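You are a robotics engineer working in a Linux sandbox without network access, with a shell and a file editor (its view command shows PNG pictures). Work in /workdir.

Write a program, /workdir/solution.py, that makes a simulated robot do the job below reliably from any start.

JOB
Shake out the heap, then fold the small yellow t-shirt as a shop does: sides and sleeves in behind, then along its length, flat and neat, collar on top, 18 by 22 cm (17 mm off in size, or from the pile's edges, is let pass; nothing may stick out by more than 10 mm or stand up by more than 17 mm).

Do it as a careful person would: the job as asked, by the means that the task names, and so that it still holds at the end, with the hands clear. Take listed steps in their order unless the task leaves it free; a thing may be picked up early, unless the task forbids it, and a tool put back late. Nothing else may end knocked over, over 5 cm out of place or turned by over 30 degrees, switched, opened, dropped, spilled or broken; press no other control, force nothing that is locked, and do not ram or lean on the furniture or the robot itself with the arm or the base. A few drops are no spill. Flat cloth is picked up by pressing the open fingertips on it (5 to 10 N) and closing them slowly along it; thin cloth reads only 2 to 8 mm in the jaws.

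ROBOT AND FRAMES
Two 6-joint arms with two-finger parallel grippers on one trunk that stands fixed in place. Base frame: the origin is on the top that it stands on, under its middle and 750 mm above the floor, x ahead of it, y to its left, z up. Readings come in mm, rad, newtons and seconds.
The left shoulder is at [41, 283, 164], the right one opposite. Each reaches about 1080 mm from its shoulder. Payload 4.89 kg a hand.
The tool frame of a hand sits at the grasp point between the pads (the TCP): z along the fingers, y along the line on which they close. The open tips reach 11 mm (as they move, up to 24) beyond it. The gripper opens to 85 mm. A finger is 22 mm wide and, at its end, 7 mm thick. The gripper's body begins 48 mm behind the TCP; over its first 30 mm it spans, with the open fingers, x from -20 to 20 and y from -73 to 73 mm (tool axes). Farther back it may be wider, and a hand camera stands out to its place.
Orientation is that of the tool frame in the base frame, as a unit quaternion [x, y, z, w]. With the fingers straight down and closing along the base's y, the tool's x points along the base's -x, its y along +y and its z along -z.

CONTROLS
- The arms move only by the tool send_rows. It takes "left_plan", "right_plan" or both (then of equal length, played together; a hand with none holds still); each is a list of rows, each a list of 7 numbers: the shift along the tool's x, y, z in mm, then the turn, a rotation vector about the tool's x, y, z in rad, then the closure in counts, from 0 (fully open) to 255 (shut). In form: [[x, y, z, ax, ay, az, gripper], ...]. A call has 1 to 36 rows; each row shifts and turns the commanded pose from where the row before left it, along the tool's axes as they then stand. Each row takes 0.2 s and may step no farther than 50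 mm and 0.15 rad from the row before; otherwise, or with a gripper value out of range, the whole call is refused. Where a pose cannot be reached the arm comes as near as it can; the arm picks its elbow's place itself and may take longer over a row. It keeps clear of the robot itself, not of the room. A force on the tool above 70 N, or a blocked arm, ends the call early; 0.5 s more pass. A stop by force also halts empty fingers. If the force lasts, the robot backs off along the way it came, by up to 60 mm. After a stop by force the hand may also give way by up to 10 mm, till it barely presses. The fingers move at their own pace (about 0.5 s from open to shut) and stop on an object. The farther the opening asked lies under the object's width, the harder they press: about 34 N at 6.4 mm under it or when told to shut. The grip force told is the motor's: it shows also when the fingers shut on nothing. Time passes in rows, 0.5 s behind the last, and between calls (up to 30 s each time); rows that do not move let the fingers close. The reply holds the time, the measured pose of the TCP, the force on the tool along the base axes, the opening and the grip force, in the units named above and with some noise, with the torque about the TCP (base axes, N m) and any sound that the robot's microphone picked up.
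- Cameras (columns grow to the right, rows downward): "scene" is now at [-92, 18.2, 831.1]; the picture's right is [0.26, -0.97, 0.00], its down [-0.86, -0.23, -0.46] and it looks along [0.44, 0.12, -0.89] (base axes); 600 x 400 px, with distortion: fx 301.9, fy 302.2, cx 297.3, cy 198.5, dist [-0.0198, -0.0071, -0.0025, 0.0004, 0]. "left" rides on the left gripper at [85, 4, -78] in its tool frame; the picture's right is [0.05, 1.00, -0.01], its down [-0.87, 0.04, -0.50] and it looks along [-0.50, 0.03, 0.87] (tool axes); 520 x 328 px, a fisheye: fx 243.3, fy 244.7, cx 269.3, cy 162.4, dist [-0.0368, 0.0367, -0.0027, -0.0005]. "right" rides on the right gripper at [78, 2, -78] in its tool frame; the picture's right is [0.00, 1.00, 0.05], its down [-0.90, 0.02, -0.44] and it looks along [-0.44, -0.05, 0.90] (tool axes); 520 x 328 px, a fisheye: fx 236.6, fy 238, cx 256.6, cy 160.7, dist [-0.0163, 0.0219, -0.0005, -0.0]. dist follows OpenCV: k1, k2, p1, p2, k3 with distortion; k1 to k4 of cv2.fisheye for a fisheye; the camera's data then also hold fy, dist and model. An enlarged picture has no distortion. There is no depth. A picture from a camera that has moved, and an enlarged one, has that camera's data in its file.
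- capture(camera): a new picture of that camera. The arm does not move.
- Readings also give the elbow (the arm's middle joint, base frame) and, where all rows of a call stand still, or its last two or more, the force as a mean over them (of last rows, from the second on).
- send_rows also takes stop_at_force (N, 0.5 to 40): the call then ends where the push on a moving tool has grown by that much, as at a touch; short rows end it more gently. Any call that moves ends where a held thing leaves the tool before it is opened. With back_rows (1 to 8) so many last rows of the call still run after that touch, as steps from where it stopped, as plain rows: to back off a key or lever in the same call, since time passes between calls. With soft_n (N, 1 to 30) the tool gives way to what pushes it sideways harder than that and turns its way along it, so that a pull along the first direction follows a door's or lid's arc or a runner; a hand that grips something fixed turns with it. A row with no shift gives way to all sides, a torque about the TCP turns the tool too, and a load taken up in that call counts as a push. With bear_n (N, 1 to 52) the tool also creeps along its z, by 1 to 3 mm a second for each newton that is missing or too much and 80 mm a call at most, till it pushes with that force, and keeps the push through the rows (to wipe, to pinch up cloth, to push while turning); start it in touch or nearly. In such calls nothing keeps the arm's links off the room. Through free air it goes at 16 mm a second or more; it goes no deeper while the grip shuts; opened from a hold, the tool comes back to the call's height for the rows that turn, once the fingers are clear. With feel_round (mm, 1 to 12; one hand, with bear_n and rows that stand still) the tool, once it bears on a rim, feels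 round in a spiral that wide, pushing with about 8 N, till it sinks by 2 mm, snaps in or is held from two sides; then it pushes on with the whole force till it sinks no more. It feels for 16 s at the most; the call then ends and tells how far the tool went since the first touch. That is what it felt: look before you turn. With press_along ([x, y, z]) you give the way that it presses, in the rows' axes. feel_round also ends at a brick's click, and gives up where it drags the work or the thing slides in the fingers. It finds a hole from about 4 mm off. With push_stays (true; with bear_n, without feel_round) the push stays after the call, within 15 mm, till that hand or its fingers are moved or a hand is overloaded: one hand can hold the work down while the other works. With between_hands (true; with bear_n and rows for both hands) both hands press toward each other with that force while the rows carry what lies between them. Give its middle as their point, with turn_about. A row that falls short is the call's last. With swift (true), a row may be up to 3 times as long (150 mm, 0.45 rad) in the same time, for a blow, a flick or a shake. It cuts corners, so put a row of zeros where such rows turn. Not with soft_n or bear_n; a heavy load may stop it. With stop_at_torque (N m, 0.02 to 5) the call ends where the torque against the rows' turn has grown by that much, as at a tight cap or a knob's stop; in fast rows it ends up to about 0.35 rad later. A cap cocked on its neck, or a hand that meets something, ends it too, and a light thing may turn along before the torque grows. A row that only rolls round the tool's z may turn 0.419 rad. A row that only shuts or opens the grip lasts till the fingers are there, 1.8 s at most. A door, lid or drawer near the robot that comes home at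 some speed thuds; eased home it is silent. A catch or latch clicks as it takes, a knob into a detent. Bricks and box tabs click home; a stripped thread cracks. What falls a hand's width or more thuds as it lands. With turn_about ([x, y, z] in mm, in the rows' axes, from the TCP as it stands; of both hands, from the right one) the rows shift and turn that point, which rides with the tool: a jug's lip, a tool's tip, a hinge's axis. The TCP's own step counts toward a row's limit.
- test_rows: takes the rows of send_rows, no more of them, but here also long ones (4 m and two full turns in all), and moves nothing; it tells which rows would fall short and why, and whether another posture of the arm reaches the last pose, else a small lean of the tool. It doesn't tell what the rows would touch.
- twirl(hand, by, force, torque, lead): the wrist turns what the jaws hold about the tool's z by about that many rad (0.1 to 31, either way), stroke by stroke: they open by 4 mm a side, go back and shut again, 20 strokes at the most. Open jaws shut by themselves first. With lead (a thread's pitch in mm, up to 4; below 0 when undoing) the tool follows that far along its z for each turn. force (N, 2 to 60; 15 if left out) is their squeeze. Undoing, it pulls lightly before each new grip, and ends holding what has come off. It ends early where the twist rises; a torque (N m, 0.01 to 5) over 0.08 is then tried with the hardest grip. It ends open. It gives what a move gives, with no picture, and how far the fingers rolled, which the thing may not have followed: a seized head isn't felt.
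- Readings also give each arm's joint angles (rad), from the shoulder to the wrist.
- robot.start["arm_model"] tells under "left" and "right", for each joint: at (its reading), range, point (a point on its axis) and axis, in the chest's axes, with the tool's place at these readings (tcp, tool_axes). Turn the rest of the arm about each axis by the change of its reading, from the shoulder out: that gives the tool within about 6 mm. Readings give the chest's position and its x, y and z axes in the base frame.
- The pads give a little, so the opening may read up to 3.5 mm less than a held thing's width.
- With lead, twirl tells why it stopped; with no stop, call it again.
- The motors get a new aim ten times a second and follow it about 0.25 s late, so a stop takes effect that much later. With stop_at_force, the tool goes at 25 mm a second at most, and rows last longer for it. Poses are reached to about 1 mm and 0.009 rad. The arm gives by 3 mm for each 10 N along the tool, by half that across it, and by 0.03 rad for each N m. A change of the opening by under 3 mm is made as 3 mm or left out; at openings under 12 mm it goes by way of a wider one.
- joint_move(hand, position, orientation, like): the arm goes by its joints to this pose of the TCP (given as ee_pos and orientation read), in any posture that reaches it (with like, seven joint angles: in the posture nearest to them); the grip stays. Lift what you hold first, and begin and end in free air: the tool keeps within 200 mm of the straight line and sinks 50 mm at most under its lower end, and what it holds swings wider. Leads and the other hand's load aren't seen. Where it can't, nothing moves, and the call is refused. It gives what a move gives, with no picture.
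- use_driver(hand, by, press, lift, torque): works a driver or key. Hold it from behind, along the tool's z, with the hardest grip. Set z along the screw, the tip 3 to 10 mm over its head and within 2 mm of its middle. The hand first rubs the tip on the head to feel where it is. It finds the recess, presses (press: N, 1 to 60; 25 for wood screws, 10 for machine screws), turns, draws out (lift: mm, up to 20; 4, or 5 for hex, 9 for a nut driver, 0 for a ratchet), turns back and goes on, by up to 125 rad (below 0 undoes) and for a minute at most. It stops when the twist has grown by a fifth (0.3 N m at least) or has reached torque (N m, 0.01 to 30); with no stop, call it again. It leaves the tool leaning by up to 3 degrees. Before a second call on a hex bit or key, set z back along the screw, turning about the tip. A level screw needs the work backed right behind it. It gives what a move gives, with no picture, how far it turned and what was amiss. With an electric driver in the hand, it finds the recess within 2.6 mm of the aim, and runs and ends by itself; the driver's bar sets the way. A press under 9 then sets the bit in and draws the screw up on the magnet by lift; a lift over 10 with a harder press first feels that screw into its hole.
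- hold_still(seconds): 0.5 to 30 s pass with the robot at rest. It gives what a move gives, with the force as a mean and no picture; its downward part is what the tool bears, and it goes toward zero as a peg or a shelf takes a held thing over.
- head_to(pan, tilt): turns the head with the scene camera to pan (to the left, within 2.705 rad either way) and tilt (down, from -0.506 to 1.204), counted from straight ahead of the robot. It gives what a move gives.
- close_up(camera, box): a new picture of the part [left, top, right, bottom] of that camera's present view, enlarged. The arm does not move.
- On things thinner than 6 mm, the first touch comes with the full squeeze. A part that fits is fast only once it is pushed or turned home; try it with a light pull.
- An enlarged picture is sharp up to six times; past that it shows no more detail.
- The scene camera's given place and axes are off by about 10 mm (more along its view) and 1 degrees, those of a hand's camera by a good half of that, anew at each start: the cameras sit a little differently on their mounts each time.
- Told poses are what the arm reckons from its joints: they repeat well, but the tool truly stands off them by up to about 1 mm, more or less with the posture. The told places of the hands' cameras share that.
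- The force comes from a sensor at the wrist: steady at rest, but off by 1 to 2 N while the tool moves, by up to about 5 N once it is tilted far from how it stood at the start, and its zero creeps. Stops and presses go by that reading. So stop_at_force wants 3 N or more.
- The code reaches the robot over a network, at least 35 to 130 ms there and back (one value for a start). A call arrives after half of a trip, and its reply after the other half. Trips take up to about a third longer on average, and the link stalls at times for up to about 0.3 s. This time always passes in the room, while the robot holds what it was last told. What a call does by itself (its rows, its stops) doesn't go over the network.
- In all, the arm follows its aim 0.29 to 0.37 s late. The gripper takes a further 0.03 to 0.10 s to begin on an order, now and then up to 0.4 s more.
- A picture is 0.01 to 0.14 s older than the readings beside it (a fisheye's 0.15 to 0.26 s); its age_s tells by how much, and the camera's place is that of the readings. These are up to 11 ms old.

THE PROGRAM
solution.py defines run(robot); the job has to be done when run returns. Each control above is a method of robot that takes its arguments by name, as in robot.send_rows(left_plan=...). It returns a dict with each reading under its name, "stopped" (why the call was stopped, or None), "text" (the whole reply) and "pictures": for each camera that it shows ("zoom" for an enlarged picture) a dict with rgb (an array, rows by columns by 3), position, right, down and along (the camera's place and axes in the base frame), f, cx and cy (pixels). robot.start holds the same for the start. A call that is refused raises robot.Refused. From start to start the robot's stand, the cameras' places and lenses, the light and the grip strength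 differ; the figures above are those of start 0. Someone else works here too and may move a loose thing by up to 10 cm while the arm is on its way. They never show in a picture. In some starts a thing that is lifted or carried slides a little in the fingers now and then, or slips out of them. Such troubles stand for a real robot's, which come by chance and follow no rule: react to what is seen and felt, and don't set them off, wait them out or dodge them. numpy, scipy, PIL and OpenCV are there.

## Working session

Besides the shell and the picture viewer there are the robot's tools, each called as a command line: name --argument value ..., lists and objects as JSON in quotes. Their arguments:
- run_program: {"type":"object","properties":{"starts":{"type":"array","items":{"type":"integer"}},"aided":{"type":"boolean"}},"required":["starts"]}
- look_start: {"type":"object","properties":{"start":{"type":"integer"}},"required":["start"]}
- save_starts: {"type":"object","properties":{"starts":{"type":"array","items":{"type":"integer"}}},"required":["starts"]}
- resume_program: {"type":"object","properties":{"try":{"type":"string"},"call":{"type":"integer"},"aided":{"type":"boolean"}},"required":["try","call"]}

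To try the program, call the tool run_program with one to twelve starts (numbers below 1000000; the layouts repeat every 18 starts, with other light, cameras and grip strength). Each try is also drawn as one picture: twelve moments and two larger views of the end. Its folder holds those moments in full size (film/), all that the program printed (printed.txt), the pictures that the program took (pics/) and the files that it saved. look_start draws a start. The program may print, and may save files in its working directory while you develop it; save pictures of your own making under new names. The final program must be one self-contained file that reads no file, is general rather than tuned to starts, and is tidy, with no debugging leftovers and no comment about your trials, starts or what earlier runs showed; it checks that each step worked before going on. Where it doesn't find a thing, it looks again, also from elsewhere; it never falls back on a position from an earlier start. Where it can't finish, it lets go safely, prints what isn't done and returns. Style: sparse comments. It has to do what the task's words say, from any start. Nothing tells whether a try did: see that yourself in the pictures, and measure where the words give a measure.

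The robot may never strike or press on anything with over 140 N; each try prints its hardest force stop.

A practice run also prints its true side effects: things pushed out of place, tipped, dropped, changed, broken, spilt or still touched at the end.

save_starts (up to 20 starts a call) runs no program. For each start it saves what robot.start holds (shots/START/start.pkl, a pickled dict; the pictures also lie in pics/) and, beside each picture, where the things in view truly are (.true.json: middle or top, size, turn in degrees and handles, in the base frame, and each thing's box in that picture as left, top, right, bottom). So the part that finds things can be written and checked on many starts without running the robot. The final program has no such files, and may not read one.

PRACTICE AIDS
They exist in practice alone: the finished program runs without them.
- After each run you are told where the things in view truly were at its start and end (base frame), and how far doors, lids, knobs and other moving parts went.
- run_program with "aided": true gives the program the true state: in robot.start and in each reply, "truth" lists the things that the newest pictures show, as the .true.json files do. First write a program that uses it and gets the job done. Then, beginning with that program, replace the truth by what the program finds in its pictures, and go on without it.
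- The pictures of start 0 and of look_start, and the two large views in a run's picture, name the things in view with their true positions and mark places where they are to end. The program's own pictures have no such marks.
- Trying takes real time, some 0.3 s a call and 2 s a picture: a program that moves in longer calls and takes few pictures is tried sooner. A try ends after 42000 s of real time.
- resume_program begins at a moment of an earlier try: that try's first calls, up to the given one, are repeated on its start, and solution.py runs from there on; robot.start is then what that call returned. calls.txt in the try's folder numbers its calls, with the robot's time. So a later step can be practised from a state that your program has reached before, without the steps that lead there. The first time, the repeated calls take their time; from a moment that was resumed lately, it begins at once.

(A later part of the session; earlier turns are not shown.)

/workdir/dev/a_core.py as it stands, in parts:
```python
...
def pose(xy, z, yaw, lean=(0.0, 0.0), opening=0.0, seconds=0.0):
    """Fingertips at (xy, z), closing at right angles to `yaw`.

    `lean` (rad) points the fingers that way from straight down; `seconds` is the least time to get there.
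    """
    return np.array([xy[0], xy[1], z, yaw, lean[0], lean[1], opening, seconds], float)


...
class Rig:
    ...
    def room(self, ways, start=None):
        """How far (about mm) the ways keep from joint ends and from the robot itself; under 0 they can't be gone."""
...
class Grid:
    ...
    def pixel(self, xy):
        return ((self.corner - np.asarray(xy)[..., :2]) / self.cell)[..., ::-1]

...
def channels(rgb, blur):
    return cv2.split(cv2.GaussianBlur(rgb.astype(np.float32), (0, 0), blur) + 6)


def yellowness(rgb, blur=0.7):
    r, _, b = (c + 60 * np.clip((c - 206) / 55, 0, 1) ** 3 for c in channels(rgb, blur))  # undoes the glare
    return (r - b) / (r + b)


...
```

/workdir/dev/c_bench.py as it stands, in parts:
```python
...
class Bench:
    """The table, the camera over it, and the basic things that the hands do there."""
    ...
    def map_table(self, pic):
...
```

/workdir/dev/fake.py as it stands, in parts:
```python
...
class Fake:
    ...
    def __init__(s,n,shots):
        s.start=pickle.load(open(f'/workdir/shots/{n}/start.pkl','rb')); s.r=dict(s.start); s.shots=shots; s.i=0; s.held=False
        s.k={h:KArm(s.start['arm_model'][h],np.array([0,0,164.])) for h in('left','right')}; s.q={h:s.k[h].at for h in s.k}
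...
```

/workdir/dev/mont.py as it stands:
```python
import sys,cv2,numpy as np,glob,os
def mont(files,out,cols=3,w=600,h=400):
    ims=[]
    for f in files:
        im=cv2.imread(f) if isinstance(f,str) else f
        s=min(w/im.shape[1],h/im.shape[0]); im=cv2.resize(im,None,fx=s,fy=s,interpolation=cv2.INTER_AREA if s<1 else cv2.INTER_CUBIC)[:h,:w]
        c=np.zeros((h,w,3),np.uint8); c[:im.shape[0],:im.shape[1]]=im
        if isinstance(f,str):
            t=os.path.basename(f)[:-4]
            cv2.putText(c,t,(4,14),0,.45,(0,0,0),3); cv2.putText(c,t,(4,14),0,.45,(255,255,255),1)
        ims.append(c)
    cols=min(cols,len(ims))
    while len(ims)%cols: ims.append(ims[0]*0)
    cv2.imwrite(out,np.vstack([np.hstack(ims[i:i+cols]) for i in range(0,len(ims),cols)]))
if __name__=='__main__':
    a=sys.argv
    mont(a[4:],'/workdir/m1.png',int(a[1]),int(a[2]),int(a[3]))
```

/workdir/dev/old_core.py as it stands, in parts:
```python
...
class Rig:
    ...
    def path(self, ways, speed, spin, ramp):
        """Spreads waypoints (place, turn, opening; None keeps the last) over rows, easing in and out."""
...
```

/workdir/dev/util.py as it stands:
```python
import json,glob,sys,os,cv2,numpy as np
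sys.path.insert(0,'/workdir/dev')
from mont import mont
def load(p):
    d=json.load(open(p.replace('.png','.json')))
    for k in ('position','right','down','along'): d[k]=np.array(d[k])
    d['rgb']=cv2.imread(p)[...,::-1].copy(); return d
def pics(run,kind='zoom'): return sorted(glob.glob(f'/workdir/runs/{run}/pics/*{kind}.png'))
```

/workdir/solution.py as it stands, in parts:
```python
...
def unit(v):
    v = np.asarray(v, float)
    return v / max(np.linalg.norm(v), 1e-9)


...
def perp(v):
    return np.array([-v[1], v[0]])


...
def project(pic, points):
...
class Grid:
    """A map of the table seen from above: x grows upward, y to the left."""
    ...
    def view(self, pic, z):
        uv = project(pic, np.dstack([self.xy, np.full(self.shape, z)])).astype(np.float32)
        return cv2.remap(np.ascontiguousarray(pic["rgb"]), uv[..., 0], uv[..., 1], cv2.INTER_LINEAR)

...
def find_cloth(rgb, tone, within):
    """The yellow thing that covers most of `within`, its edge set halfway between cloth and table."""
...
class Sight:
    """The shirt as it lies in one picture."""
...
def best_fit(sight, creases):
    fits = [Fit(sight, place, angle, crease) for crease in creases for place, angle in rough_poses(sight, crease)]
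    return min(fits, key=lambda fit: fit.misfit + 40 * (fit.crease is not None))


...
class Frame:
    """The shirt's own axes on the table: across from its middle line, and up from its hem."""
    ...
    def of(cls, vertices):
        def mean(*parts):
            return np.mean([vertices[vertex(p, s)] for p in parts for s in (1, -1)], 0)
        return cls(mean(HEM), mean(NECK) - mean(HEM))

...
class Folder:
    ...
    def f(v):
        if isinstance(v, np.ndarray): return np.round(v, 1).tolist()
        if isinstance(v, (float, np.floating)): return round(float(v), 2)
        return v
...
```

View /workdir/m2.png

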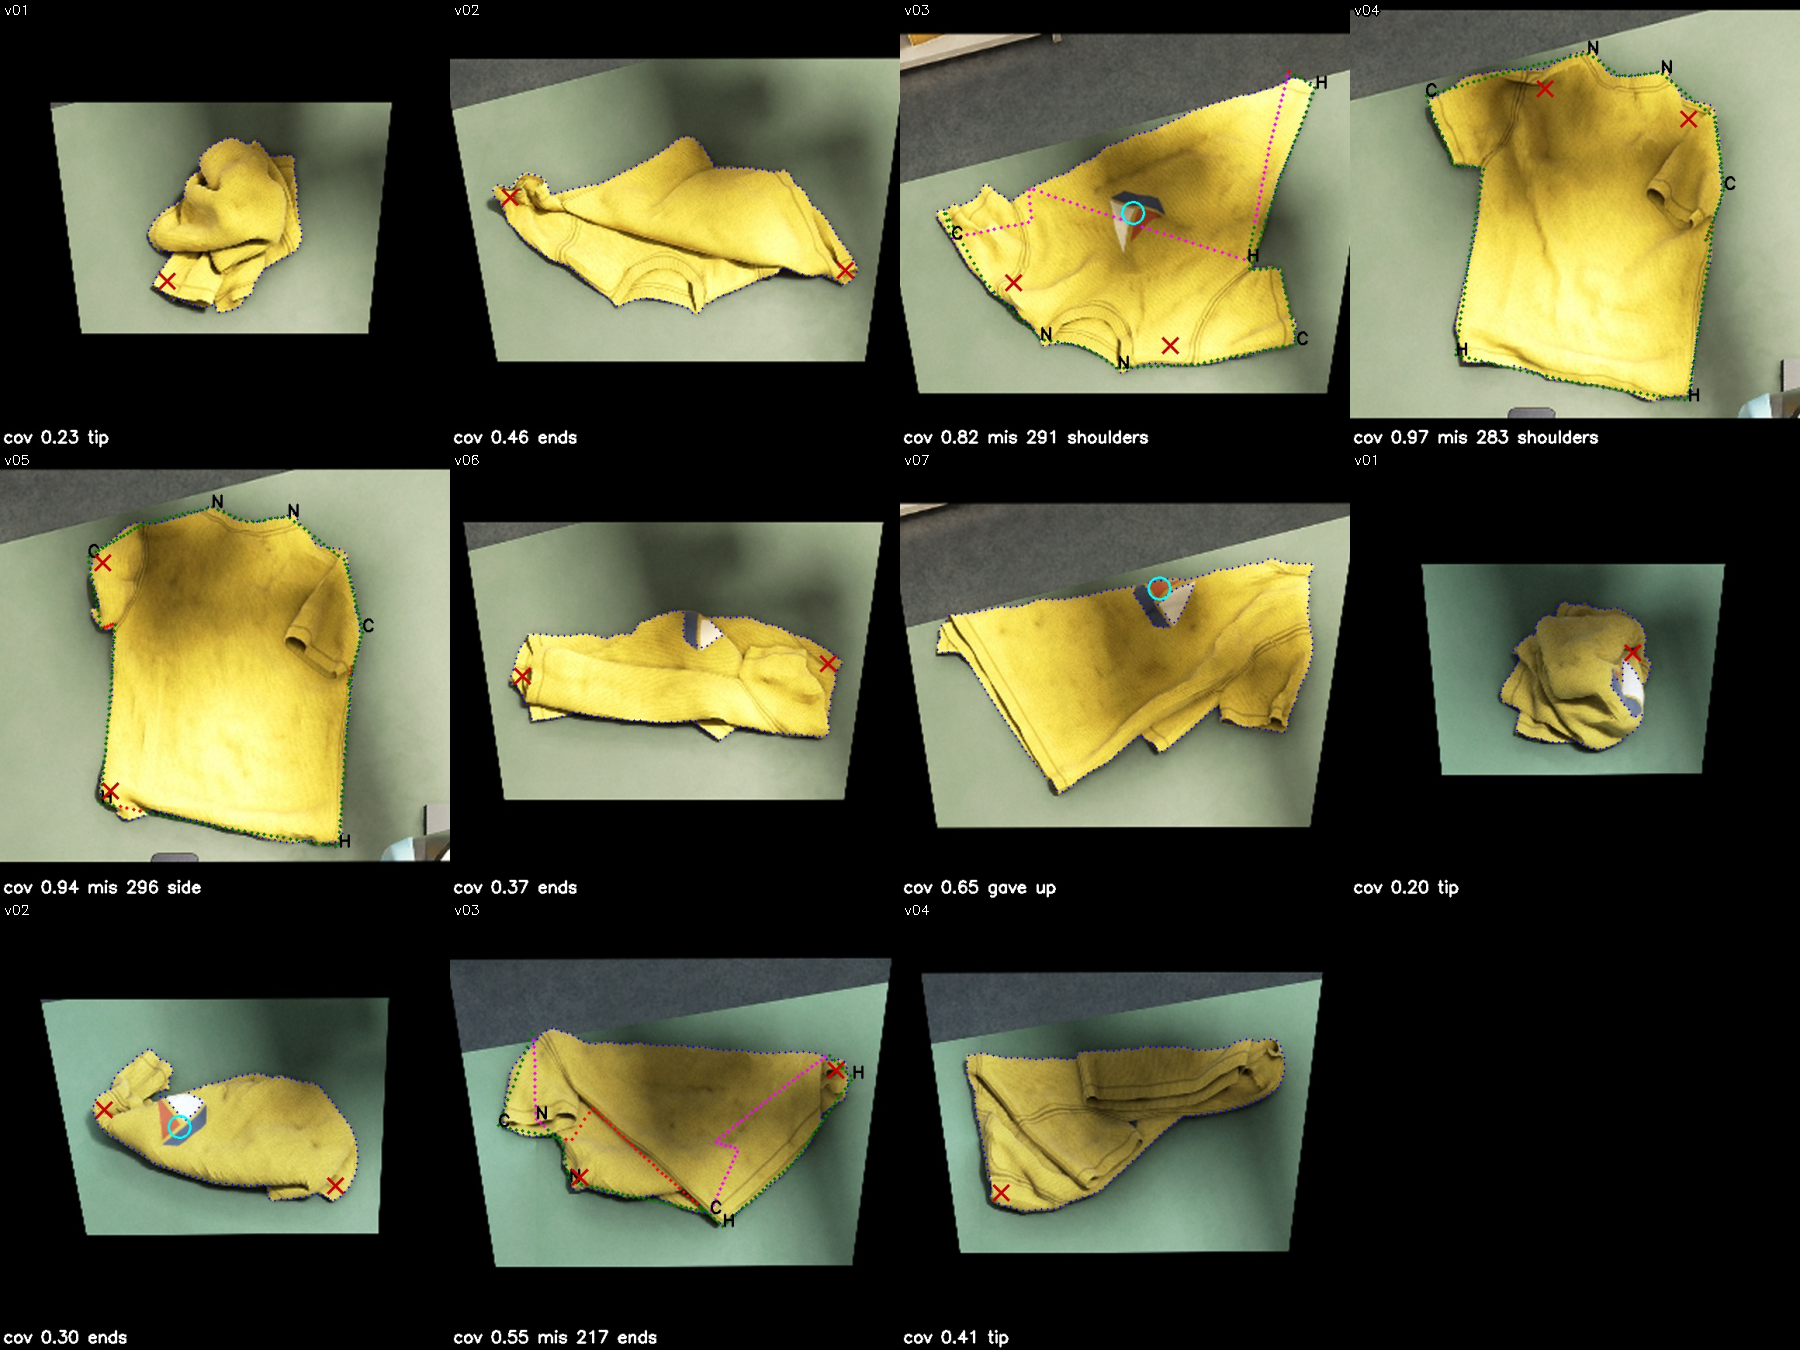

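View /workdir/m1.png

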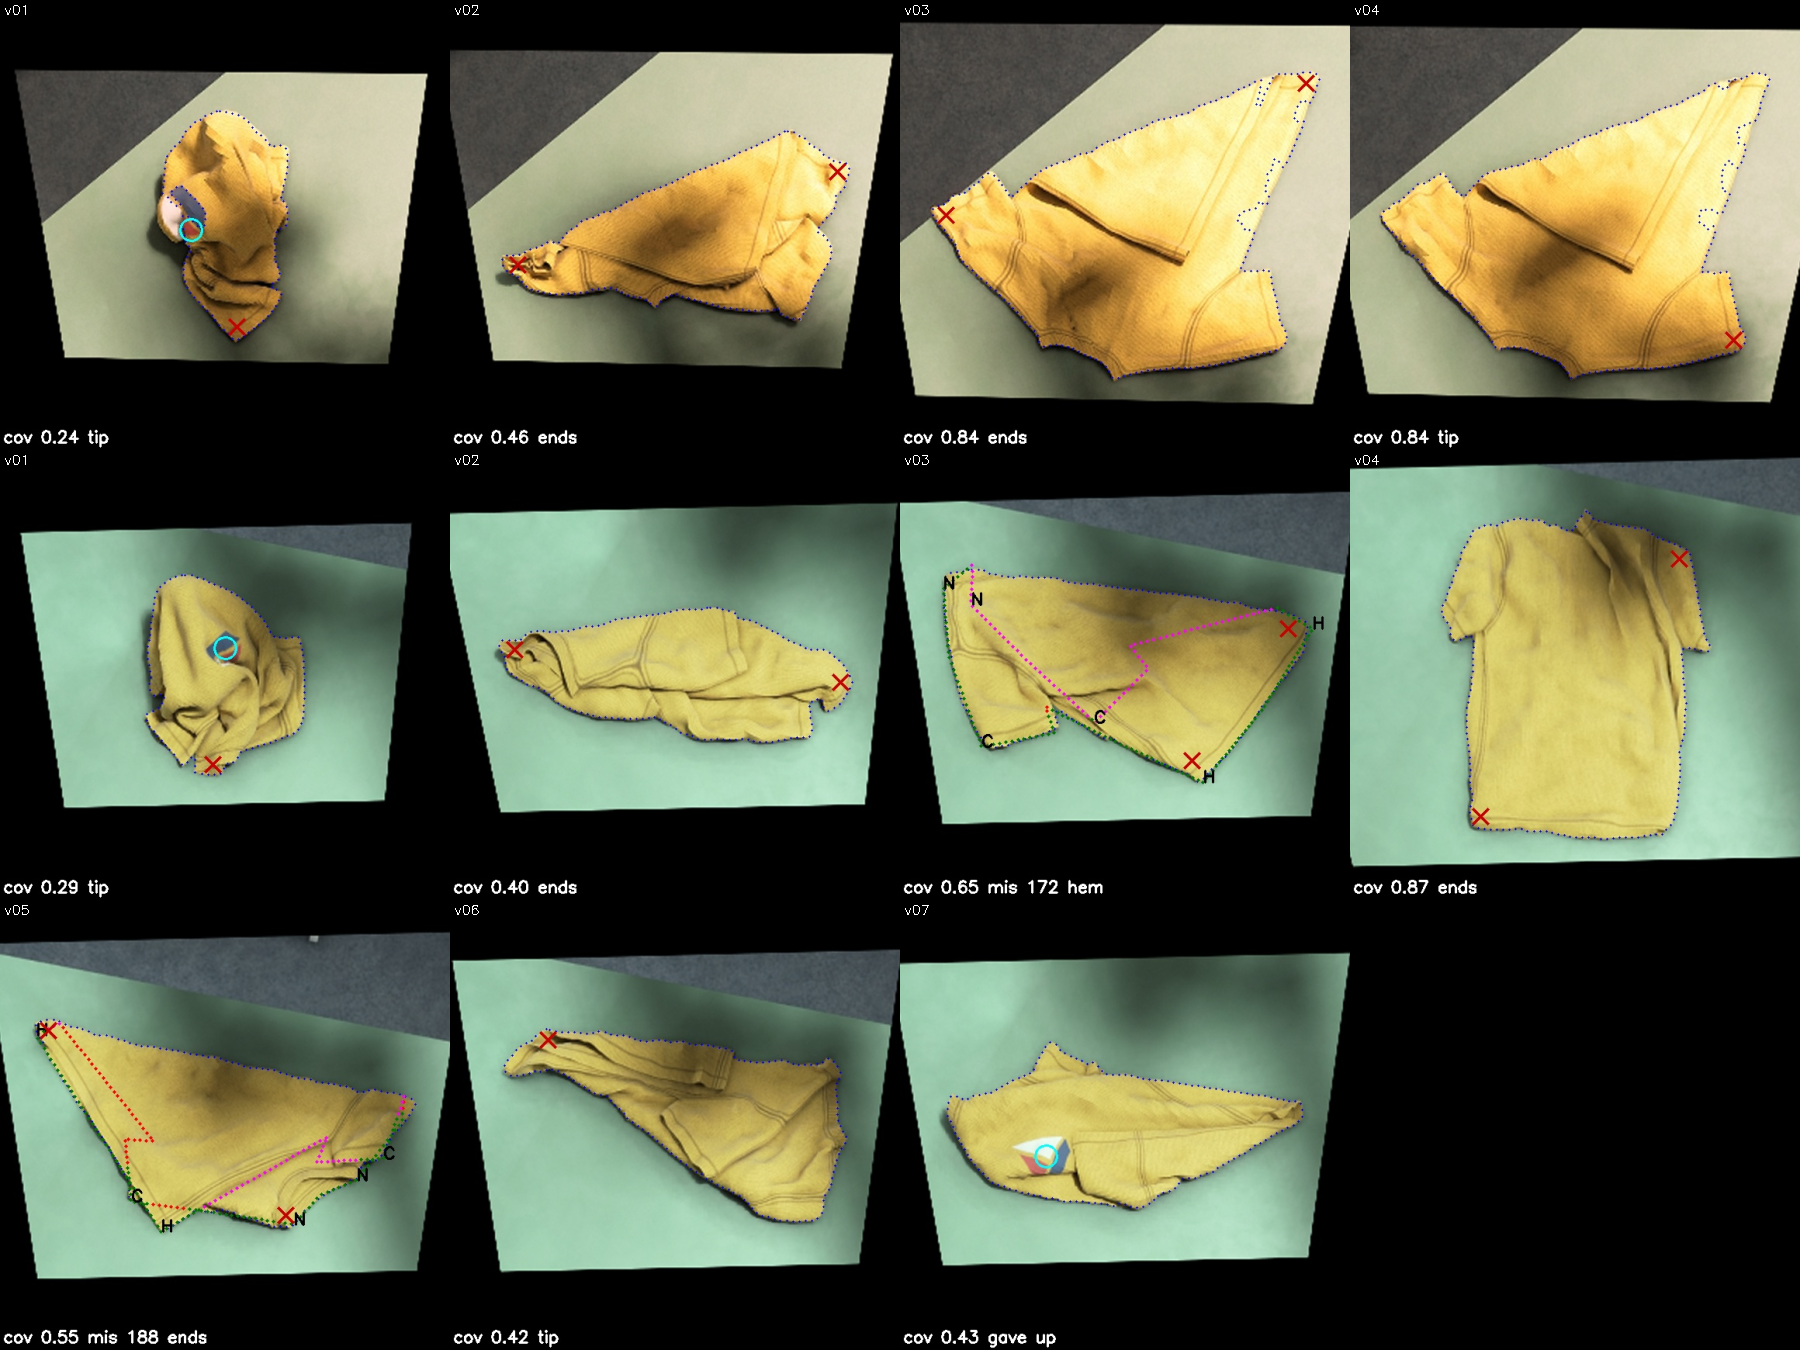

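```bash
cd /workdir; for s in 0 3 8 9; do echo == $s; grep -e truth -e stretched -e ACT runs/009_start$s/log.txt | cut -c1-210; done; grep -n "out of reach" -r runs/009_start14/calls.txt | cut -c1-400 | head; python3 -c "
import pickle
s=pickle.load(open('shots/0/start.pkl','rb')); print(s['arm_model']['left']['range'],s['arm_model']['right']['range'])"; tail -3 runs/009_start14/calls.txt | cut -c1-300
```

```text
== 0
[ 20.4|  24] ACT 1 tip [266.0, 104.0]
[ 41.2| 195] truth [[261,-188,1],[363,26,-8],[348,251,19],[307,-78,-9]] [225,70,-8] 0.39 top 42.0 [318.0, 26.0, 8.0] 
[ 41.2| 195] ACT 2 ends [356.0, 258.0] [262.0, -174.0]
[ 53.5| 285] stretched l [318.3, 253.4, 391.1] F[-0.1, -2.0, -0.4] w2.9 r [321.4, -254.0, 391.6] F[-0.8, 3.0, 0.0] w4.0 stopped in row 10 (left hand): the force
[ 63.3| 378] truth [[602,-224,-6],[404,-69,-8],[427,247,-5],[265,-188,0]] [264,70,-8] 0.7 top 13.0 [416.0, -10.0, -4.0] 
[ 63.3| 378] ACT 3 shoulders [347.1, 161.5] [267.0, -40.3]
[ 72.1| 459] stretched l [320.7, 109.8, 427.5] F[0.2, -0.6, -1.1] w2.9 r [319.4, -108.3, 428.2] F[-0.7, 0.6, 0.0] w2.4 
[ 74.2| 482] truth [[321,-160,22],[345,124,36],[285,141,326],[246,-122,316]] [281,-5,374] 0.16 top 423.0 [320.0, -7.0, 248.0] 
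[ 84.4| 561] truth [[127,-194,-8],[164,73,-8],[485,116,5],[383,-153,9]] [523,-118,-3] 0.82 top 27.0 [342.0, -77.0, -3.0] 
[ 84.4| 561] ACT 4 shoulders [470.6, -202.4] [509.8, -17.1]
[ 94.0| 624] stretched l [319.5, 108.9, 428.7] F[-0.3, -1.6, -0.5] w2.4 r [319.7, -111.1, 428.5] F[-0.1, 2.1, -0.5] w2.4 
[ 96.2| 650] truth [[323,-182,25],[299,104,17],[375,118,310],[262,-119,311]] [294,-6,423] 0.13 top 443.0 [320.0, -16.0, 244.0] 
[106.8| 733] truth [[121,-203,-9],[163,68,-8],[446,86,-7],[378,-148,12]] [524,-96,-6] 0.81 top 24.0 [332.0, -71.0, -3.0] 
[106.8| 733] ACT 5 side [178.0, 82.0] [472.0, 92.0]
[118.2| 811] stretched l [320.4, 165.6, 495.2] F[-0.1, -2.7, -0.9] w2.9 r [319.2, -164.3, 495.1] F[0.1, 2.7, -0.5] w4.0 
[120.2| 831] truth [[366,212,184],[331,180,460],[323,-137,468],[295,-66,70]] [299,-175,284] 0.15 top 493.0 [319.0, -9.0, 314.0] 
[132.3| 899] truth [[337,216,-8],[331,158,29],[326,-145,23],[296,-51,-9]] [334,-166,-4] 0.33 top 54.0 [314.0, -11.0, 9.0] 
[132.3| 899] ACT 6 ends [322.0, 204.0] [338.0, -190.0]
[145.1| 976] stretched l [320.3, 240.3, 391.2] F[-0.4, -1.1, -0.4] w4.4 r [319.2, -239.6, 391.7] F[-0.6, 2.0, -0.6] w3.5 stopped in row 13 (left hand): the force
[154.9|1043] truth [[461,248,-8],[273,101,-8],[359,-191,0],[326,-44,-7]] [530,-198,-8] 0.57 top 27.0 [440.0, -24.0, -2.0] 
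[154.9|1043] ACT 7 gave up
== 3
[ 18.3|  23] ACT 1 tip [400.0, -98.0]
[ 37.5| 229] truth [[382,34,1],[255,-20,-1],[302,7,2],[398,197,9]] [376,172,5] 0.28 top 48.0 [333.0, 124.0, 17.0] 
[ 37.5| 229] ACT 2 ends [364.0, 276.0] [266.0, -22.0]
[ 50.0| 343] stretched l [319.9, 199.2, 399.5] F[0.0, -2.2, 0.1] w2.9 r [319.8, -198.8, 399.2] F[-0.2, 1.8, -1.2] w6.0 stopped in row 13 (left hand): the force
[ 58.7| 446] truth [[288,-43,15],[473,-185,16],[324,-33,4],[425,225,-1]] [372,157,4] 0.47 top 32.0 [428.0, 20.0, 8.0] 
[ 58.7| 446] ACT 3 ends [352.0, 138.0] [490.0, -192.0]
[ 68.9| 535] stretched l [318.4, 201.5, 400.5] F[-0.2, -1.4, 0.6] w3.2 r [318.7, -202.4, 399.1] F[0.7, 1.2, -0.7] w4.0 stopped in row 9 (right hand): the force
[ 77.8| 612] truth [[434,56,26],[484,-180,34],[324,64,37],[343,127,-1]] [472,207,7] 0.35 top 45.0 [425.0, 29.0, 10.0] 
[ 77.8| 612] ACT 4 tip [326.0, 166.0]
== 8
[ 20.1|  25] ACT 1 tip [272.0, 44.0]
[ 39.8| 165] truth [[313,-78,26],[449,-196,4],[340,-159,-7],[321,238,13]] [298,4,10] 0.38 top 37.0 [355.0, 0.0, 5.0] 
[ 39.8| 165] ACT 2 ends [334.0, 232.0] [454.0, -180.0]
[ 52.1| 269] stretched l [321.3, 253.3, 393.5] F[-0.1, -1.8, -0.2] w3.1 r [319.8, -252.0, 393.8] F[-0.2, 1.8, -0.2] w2.3 stopped in row 11 (left hand): the force
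[ 61.4| 356] truth [[391,-93,8],[622,-254,0],[286,-218,0],[444,227,-4]] [277,37,-5] 0.71 top 18.0 [436.0, -36.0, -3.0] 
[ 61.4| 356] ACT 3 ends [456.0, 218.0] [626.0, -246.0]
[ 71.9| 457] stretched l [319.1, 258.7, 394.1] F[0.2, -1.3, 0.0] w2.3 r [317.9, -262.5, 391.1] F[-0.1, 1.1, -0.6] w2.1 
[ 81.7| 527] truth [[335,-72,8],[577,-239,0],[237,-210,1],[397,250,-4]] [230,50,-6] 0.72 top 16.0 [388.0, -23.0, -3.0] 
[ 81.7| 528] ACT 4 tip [248.0, -196.0]
== 9
[ 19.6|  23] ACT 1 tip [324.0, 20.0]
[ 40.2| 206] truth [[319,-165,15],[297,-93,-3],[309,112,-4],[337,-29,31]] [327,202,23] 0.34 top 46.0 [325.0, 43.0, 12.0] 
[ 40.2| 206] ACT 2 ends [356.0, 248.0] [314.0, -172.0]
[ 52.3| 314] stretched l [319.7, 242.5, 398.6] F[0.0, -1.4, -0.6] w3.7 r [320.3, -241.5, 398.1] F[0.2, 2.5, 0.2] w3.9 stopped in row 11 (left hand): the force
[ 61.5| 425] truth [[484,-249,0],[308,-122,-3],[343,152,2],[362,2,-4]] [558,151,-3] 0.56 top 23.0 [453.0, -1.0, 4.0] 
[ 61.5| 425] ACT 3 hem [490.6, -237.1] [321.0, -113.7]
[ 72.2| 509] stretched l [321.5, 125.5, 463.0] F[-0.2, -3.1, 0.0] w2.3 r [321.3, -125.4, 463.6] F[0.2, 3.5, 0.3] w3.7 stopped in row 8 (left hand): the force 
[ 74.3| 528] truth [[321,-120,436],[317,139,432],[331,143,94],[291,-84,87]] [326,2,51] 0.16 top 459.0 [325.0, 3.0, 222.0] 
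[ 85.2| 596] truth [[176,-93,5],[181,148,-1],[465,149,-4],[465,-80,-4]] [555,16,1] 0.72 top 25.0 [381.0, 16.0, 4.0] 
[ 85.2| 596] ACT 4 ends [180.0, 142.0] [512.0, -114.0]
[ 97.0| 690] stretched l [320.1, 258.7, 397.2] F[-0.1, -1.8, 0.0] w2.3 r [320.3, -259.0, 397.8] F[-0.3, 2.0, 0.5] w4.4 
[107.6| 757] truth [[321,49,0],[567,204,3],[364,68,-4],[444,-226,0]] [358,-163,-3] 0.46 top 26.0 [439.0, -40.0, 4.0] 
[107.6| 758] ACT 5 ends [570.0, 188.0] [332.0, -118.0]
[118.9| 844] stretched l [318.4, 225.4, 396.2] F[-0.3, -2.6, -0.1] w3.2 r [321.8, -223.2, 396.9] F[0.1, 2.6, 0.5] w3.2 stopped in row 10 (right hand): the forc
[127.8| 907] truth [[470,-74,16],[501,196,7],[357,-74,22],[387,-167,-4]] [455,-232,-1] 0.37 top 29.0 [447.0, -63.0, 6.0] 
[127.8| 907] ACT 6 tip [542.0, 140.0]
[148.3|1008] truth [[325,-32,16],[329,-191,10],[433,87,-4],[279,91,-4]] [286,163,7] 0.37 top 48.0 [327.0, 22.0, 11.0] 
[148.3|1008] ACT 7 gave up
[[-2.96706, 2.96706], [-1.65806, 1.95477], [0.0, 0.0], [0.03491, 2.86234], [-1.15192, 4.76475], [-2.96706, 2.96706], [-3.05433, 3.05433]] [[-2.96706, 2.96706], [-1.65806, 1.95477], [0.0, 0.0], [0.03491, 2.86234], [-1.15192, 4.76475], [-2.96706, 2.96706], [-3.05433, 3.05433]]
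24 36.4 s send_rows
25 38.3 s send_rows
26 39.5 s send_rows
```

```bash
cd /workdir; cat > dev/lk.py <<'E'
import sys,pickle,glob; sys.path.insert(0,'/workdir/dev')
from util import *
exec(open('/workdir/solution.py').read())
GRID=Grid(2.0,(-120.0,860.0),(-600.0,600.0))
def lk(run,n):
    d=pickle.load(open(f'/workdir/runs/{run}/look{n:02d}.pkl','rb')); d['top']=np.unpackbits(d['top'])[:GRID.shape[0]*GRID.shape[1]].reshape(GRID.shape)>0; return d
def upright(d,origin,axis,xs=(-280,280),ys=(-40,480),k=1.5,dz=3,grid=True):
    axis=unit(axis); ac=-perp(axis)
    X,Y=np.meshgrid(np.arange(xs[0],xs[1],1/k),np.arange(ys[1],ys[0],-1/k))
    P=origin+X[...,None]*ac+Y[...,None]*axis
    uv=project(d['pic'],np.dstack([P,0*X+d['z']+dz])).astype(np.float32)
    im=cv2.remap(np.ascontiguousarray(d['pic']['rgb'][...,::-1]),uv[...,0],uv[...,1],cv2.INTER_CUBIC)
    if grid:
      for x in range(-250,251,50):
        for y in range(0,451,50): cv2.drawMarker(im,(int((x-xs[0])*k),int((ys[1]-y)*k)),(255,0,0) if x%100 or y%100 else (0,0,255),cv2.MARKER_CROSS,7,1)
    return im
E
cat > /tmp/a.py <<'E'
exec(open('/workdir/dev/lk.py').read())
ims=[]
for n in (4,5):
    d=lk('009_start0',n); rgb=GRID.view(d['pic'],d['z']+3); s=Sight(GRID,rgb,find_cloth(rgb,d['tone'],d['top'])); f=best_fit(s,[None]); F=Frame.of(f.flat)
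    ims.append(upright(d,F.origin,F.axis))
cv2.imwrite('/workdir/m1.png',np.hstack(ims))
E
python3 /tmp/a.py
```

```text
(no output)
```

View /workdir/m1.png

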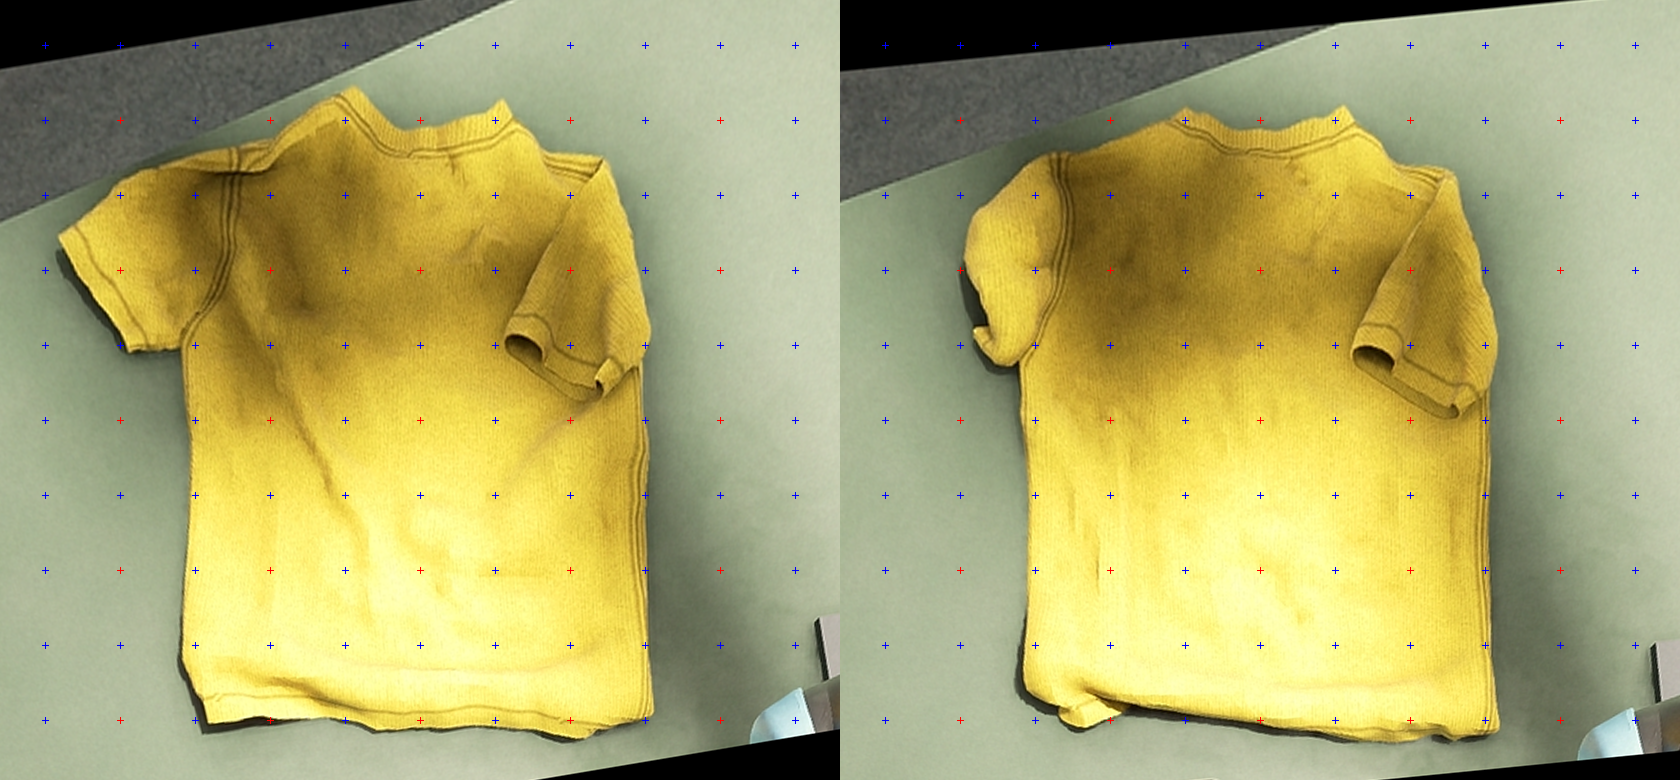

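```bash
cd /workdir; cat > /tmp/a.py <<'E'
exec(open('/workdir/dev/lk.py').read())
ims=[]
for run,n,T in (('009_start0',3,[[602,-224,-6],[404,-69,-8],[427,247,-5],[265,-188,0],[264,70,-8]]),('009_start0',4,[[127,-194,-8],[164,73,-8],[485,116,5],[383,-153,9],[523,-118,-3]])):
    d=lk(run,n); im=cv2.resize(d['pic']['rgb'][...,::-1],None,fx=1.5,fy=1.5,interpolation=cv2.INTER_CUBIC)
    for p in project(d['pic'],np.array(T)+.5): cv2.circle(im,tuple(((p+.5)*1.5).astype(int).tolist()),3,(0,0,255),-1)
    ims.append(im)
mont(ims,'/workdir/m1.png',2,900,800)
E
python3 /tmp/a.py
```

```text
(no output)
```

View /workdir/m1.png

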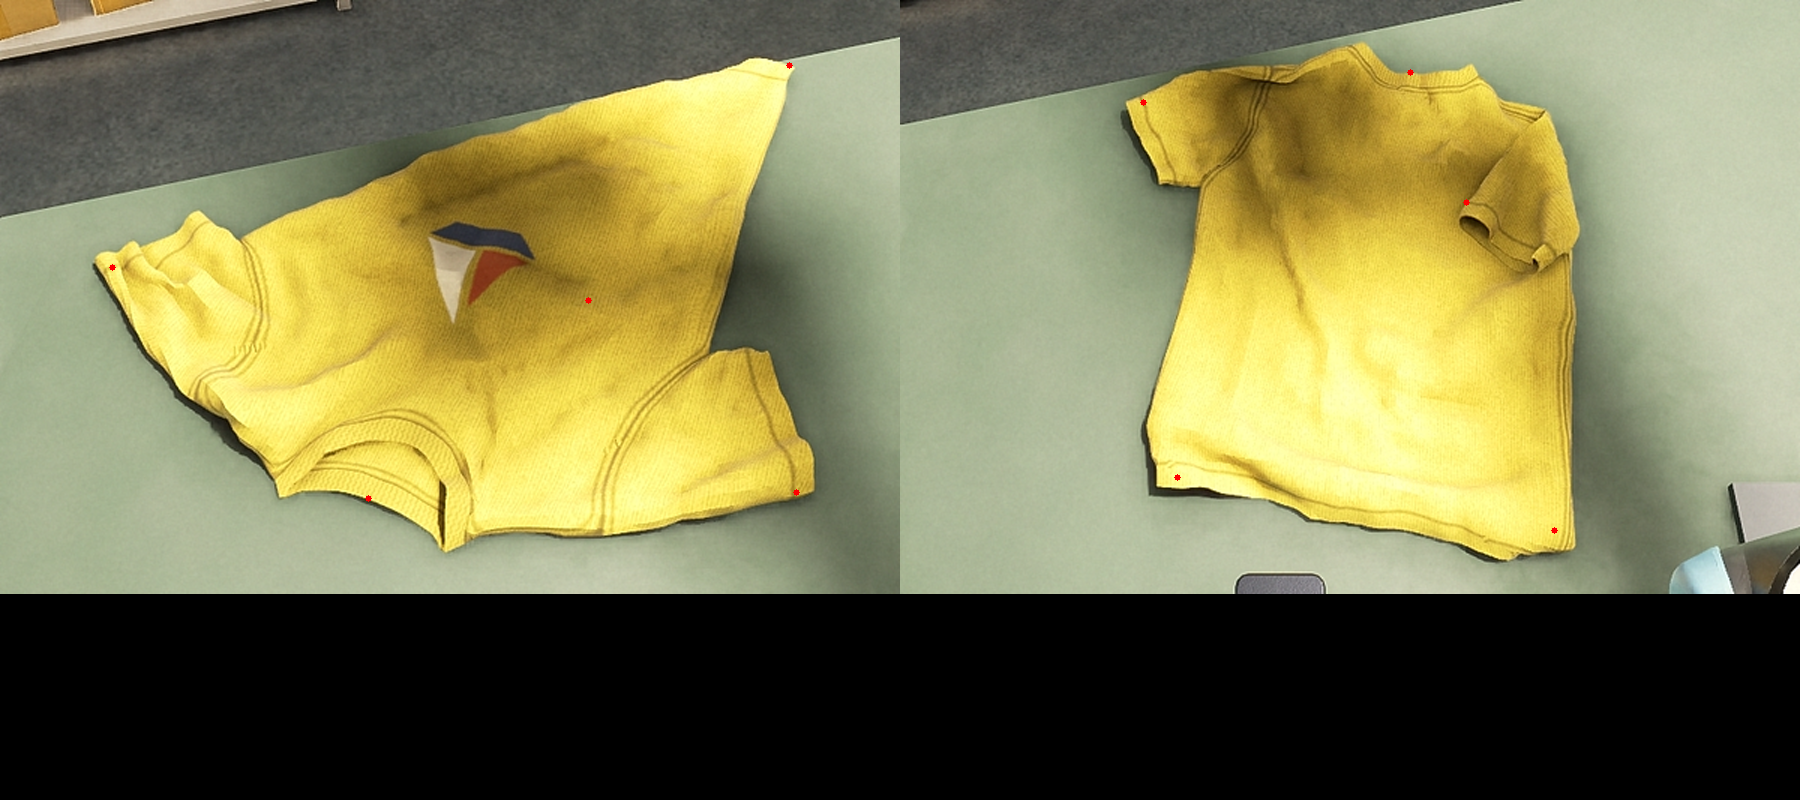

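```bash
cd /workdir; cat > /tmp/a.py <<'E'
exec(open('/workdir/dev/lk.py').read())
ims=[]
class R: pass
for n in range(18):
    r=R(); r.start=pickle.load(open(f'/workdir/shots/{n}/start.pkl','rb')); b=Bench(r); b.z=-5
    pic=r.start['pictures']['scene']; b.map_table(pic)
    im=b.grid.view(pic,b.z)[...,::-1].copy()
    im[np.abs(b.free)<2.1]=(0,0,255)
    for x in range(0,801,100):
        for y in range(-500,501,100): cv2.circle(im,tuple(b.grid.pixel((x,y)).astype(int).tolist()),2,(255,0,0),-1)
    cv2.putText(im,str(n),(5,30),0,1,(255,255,255),2)
    ims.append(im)
mont(ims,'/workdir/m1.png',5,380,310)
E
python3 /tmp/a.py
```

```text
(no output)
```

View /workdir/m1.png

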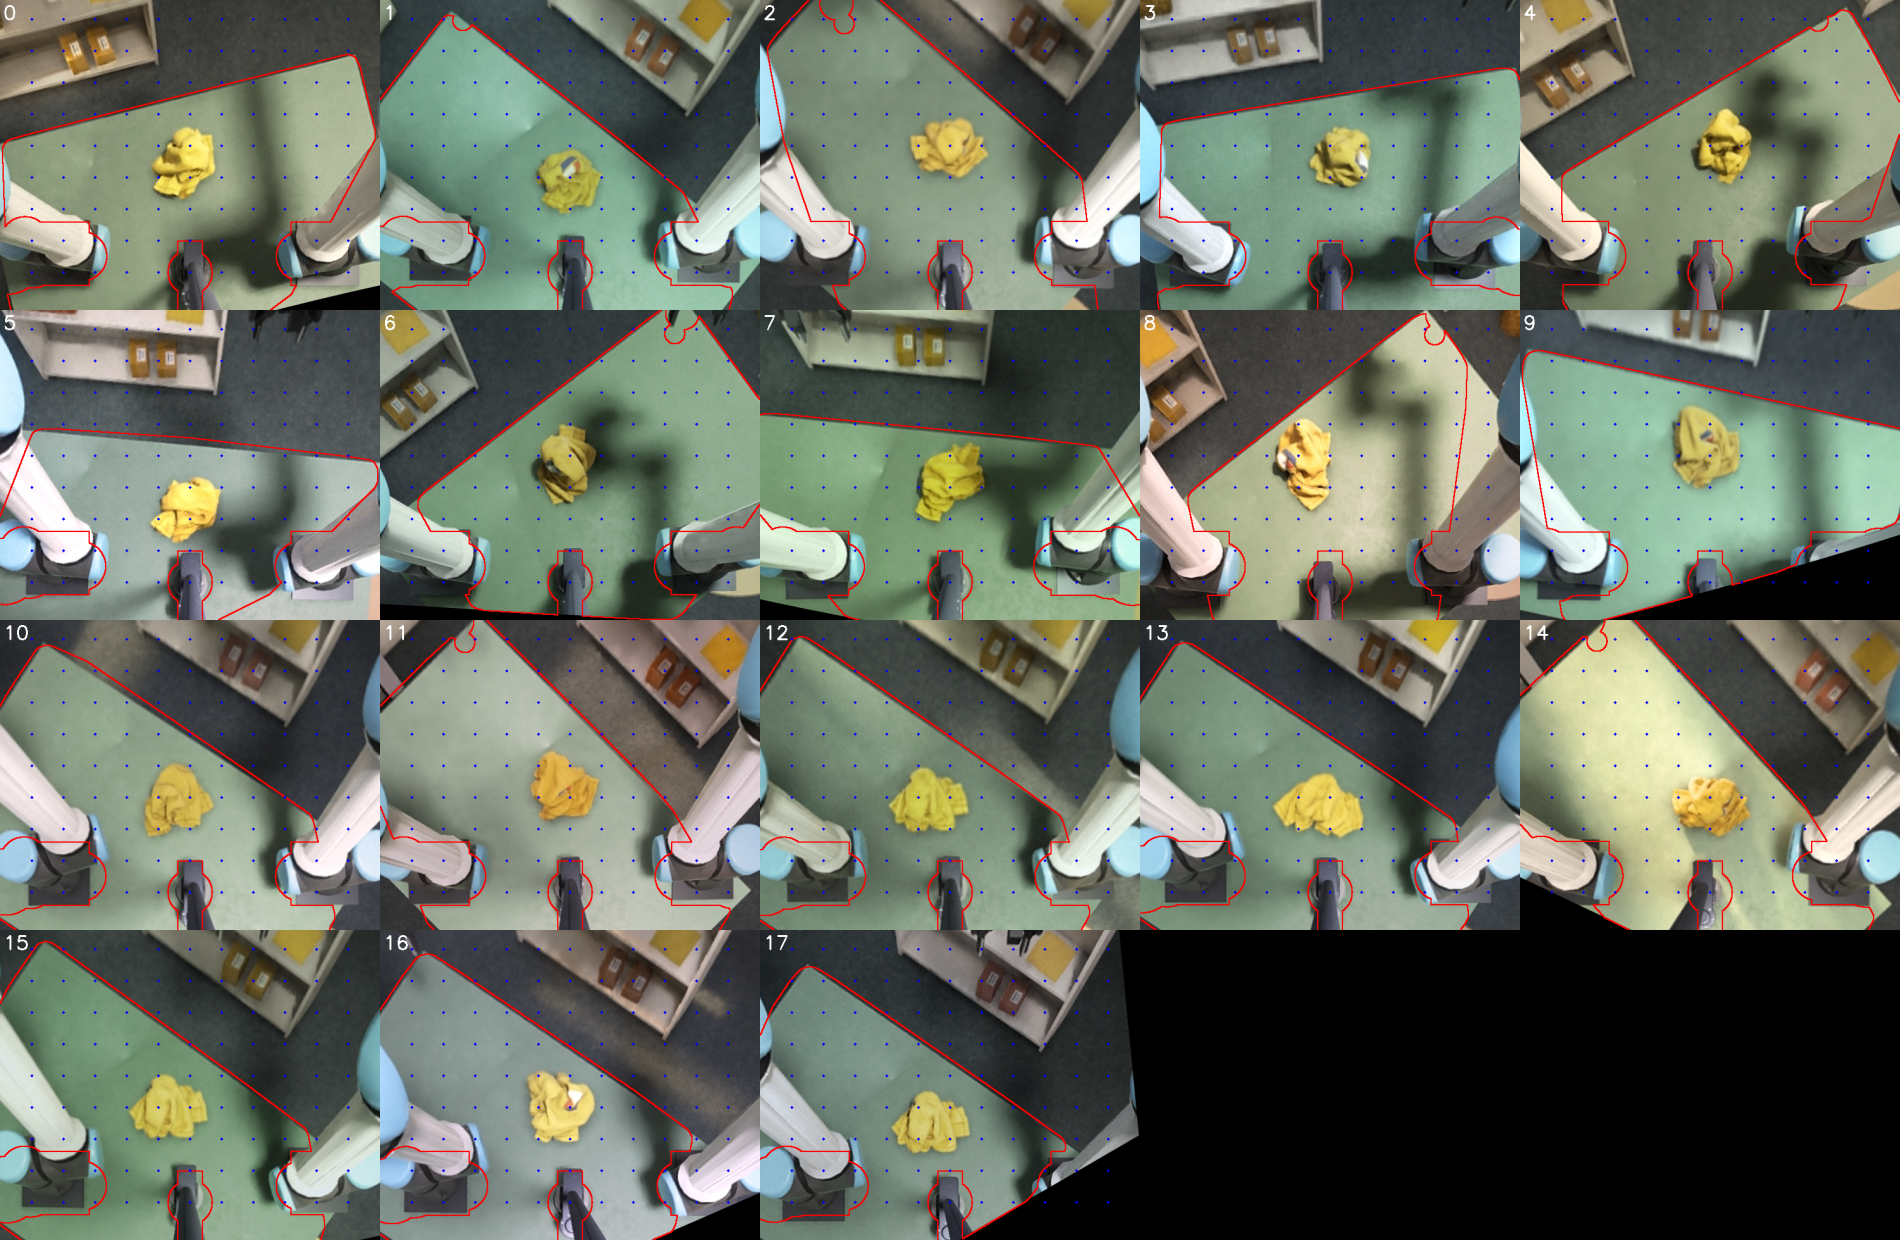

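```bash
cd /workdir; cat > /tmp/a.py <<'E'
exec(open('/workdir/dev/lk.py').read())
ims=[]
d=lk('009_start8',3); P=[(d['pic']['rgb'],d['tone'])]
P.append((cv2.imread(sorted(glob.glob('runs/009_start14/pics/*scene.png'))[-1])[...,::-1],lk('009_start14',1)['tone']))
for rgb,tone in P:
    y=yellowness(rgb)-tone; r,g,b=(c + 60 * np.clip((c - 206) / 55, 0, 1) ** 3 for c in channels(rgb, .7)); rg=(r-g)/(r+g)
    print(tone)
    ims+=[rgb[...,::-1].copy(),cv2.applyColorMap(np.clip((y+.1)/.4*255,0,255).astype(np.uint8),cv2.COLORMAP_JET),cv2.applyColorMap(np.clip((rg+.1)/.2*255,0,255).astype(np.uint8),cv2.COLORMAP_JET)]
print(P[0][0][130:200:10,470],P[0][0][130:200:10,560])
mont(ims,'/workdir/m1.png',3,600,400)
class R: pass
r=R(); r.start=pickle.load(open('shots/5/start.pkl','rb')); b=Bench(r)
for z in (40,55,72): print(z,b.rig.room({'left':[pose((358,-236),z,-1.4,(-.1,.49))],'right':[b.aside['right']]},{'left':pose((358,-236),z,-1.4,(-.1,.49)),'right':b.aside['right']}))
E
python3 /tmp/a.py; grep -h SETBACK runs/009_start{5,3}/log.txt | cut -c1-900
```

```text
0.097793
0.09366989
[[255 254 173]
 [246 232 150]
 [255 241 156]
 [255 248 170]
 [247 241 179]
 [249 244 183]
 [249 242 169]] [[222 216 189]
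 [222 214 189]
 [224 218 192]
 [221 214 190]
 [221 213 189]
 [222 214 188]
 [218 214 185]]
40 12.967949550618641
55 3.5307754581020703
72 -4.91232173087846
[ 40.3| 174] SETBACK the left hand fell short of its aim other arm; short by 19.0 mm and 0.0 rad)|right_ee_pos: [418.4, -431.4, 363.2]|right_orientation: [-0.387, 0.922, 0.001, 0.0]|right_ft_force: [-0.1, -0.7, -0.4]|right_moment: [0.1, -0.01, -0.01]|right_width: 35.6|right_gripper_force: 0.1|right_joint angles: [-0.415, -0.377, 0.0, 1.829, 1.45, 1.569, -1.211]|right_elbow: [-80.1, -349.8, 559.0]|left joints allow a turn about the tool's z of: [2.618, -3.316]|right joints allow a turn about the tool's z of: [4.189, -1.745]|chest position: [0.1, 0.0, 164.0]|chest axes: [[1.0, 0.0, 0.0], [0.0, 1.0, 0.0], [0.0, 0.0, 1.0]]|head pan, tilt: [0.002, 0.998]
[ 96.4| 759] SETBACK the left hand fell short of its aim ther arm; short by 43.0 mm and 0.0 rad)|right_ee_pos: [419.2, -430.3, 364.2]|right_orientation: [-0.389, 0.921, 0.0, -0.003]|right_ft_force: [0.0, -0.3, 0.2]|right_moment: [0.06, 0.01, -0.01]|right_width: 35.2|right_gripper_force: 0.1|right_joint angles: [-0.408, -0.372, 0.0, 1.824, 1.449, 1.574, -1.208]|right_elbow: [-78.9, -352.2, 560.0]|left joints allow a turn about the tool's z of: [2.618, -3.316]|right joints allow a turn about the tool's z of: [4.189, -1.745]|chest position: [-0.2, -0.0, 164.1]|chest axes: [[1.0, 0.0, 0.0], [0.0, 1.0, 0.0], [0.0, 0.0, 1.0]]|head pan, tilt: [-0.002, 1.0]
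```

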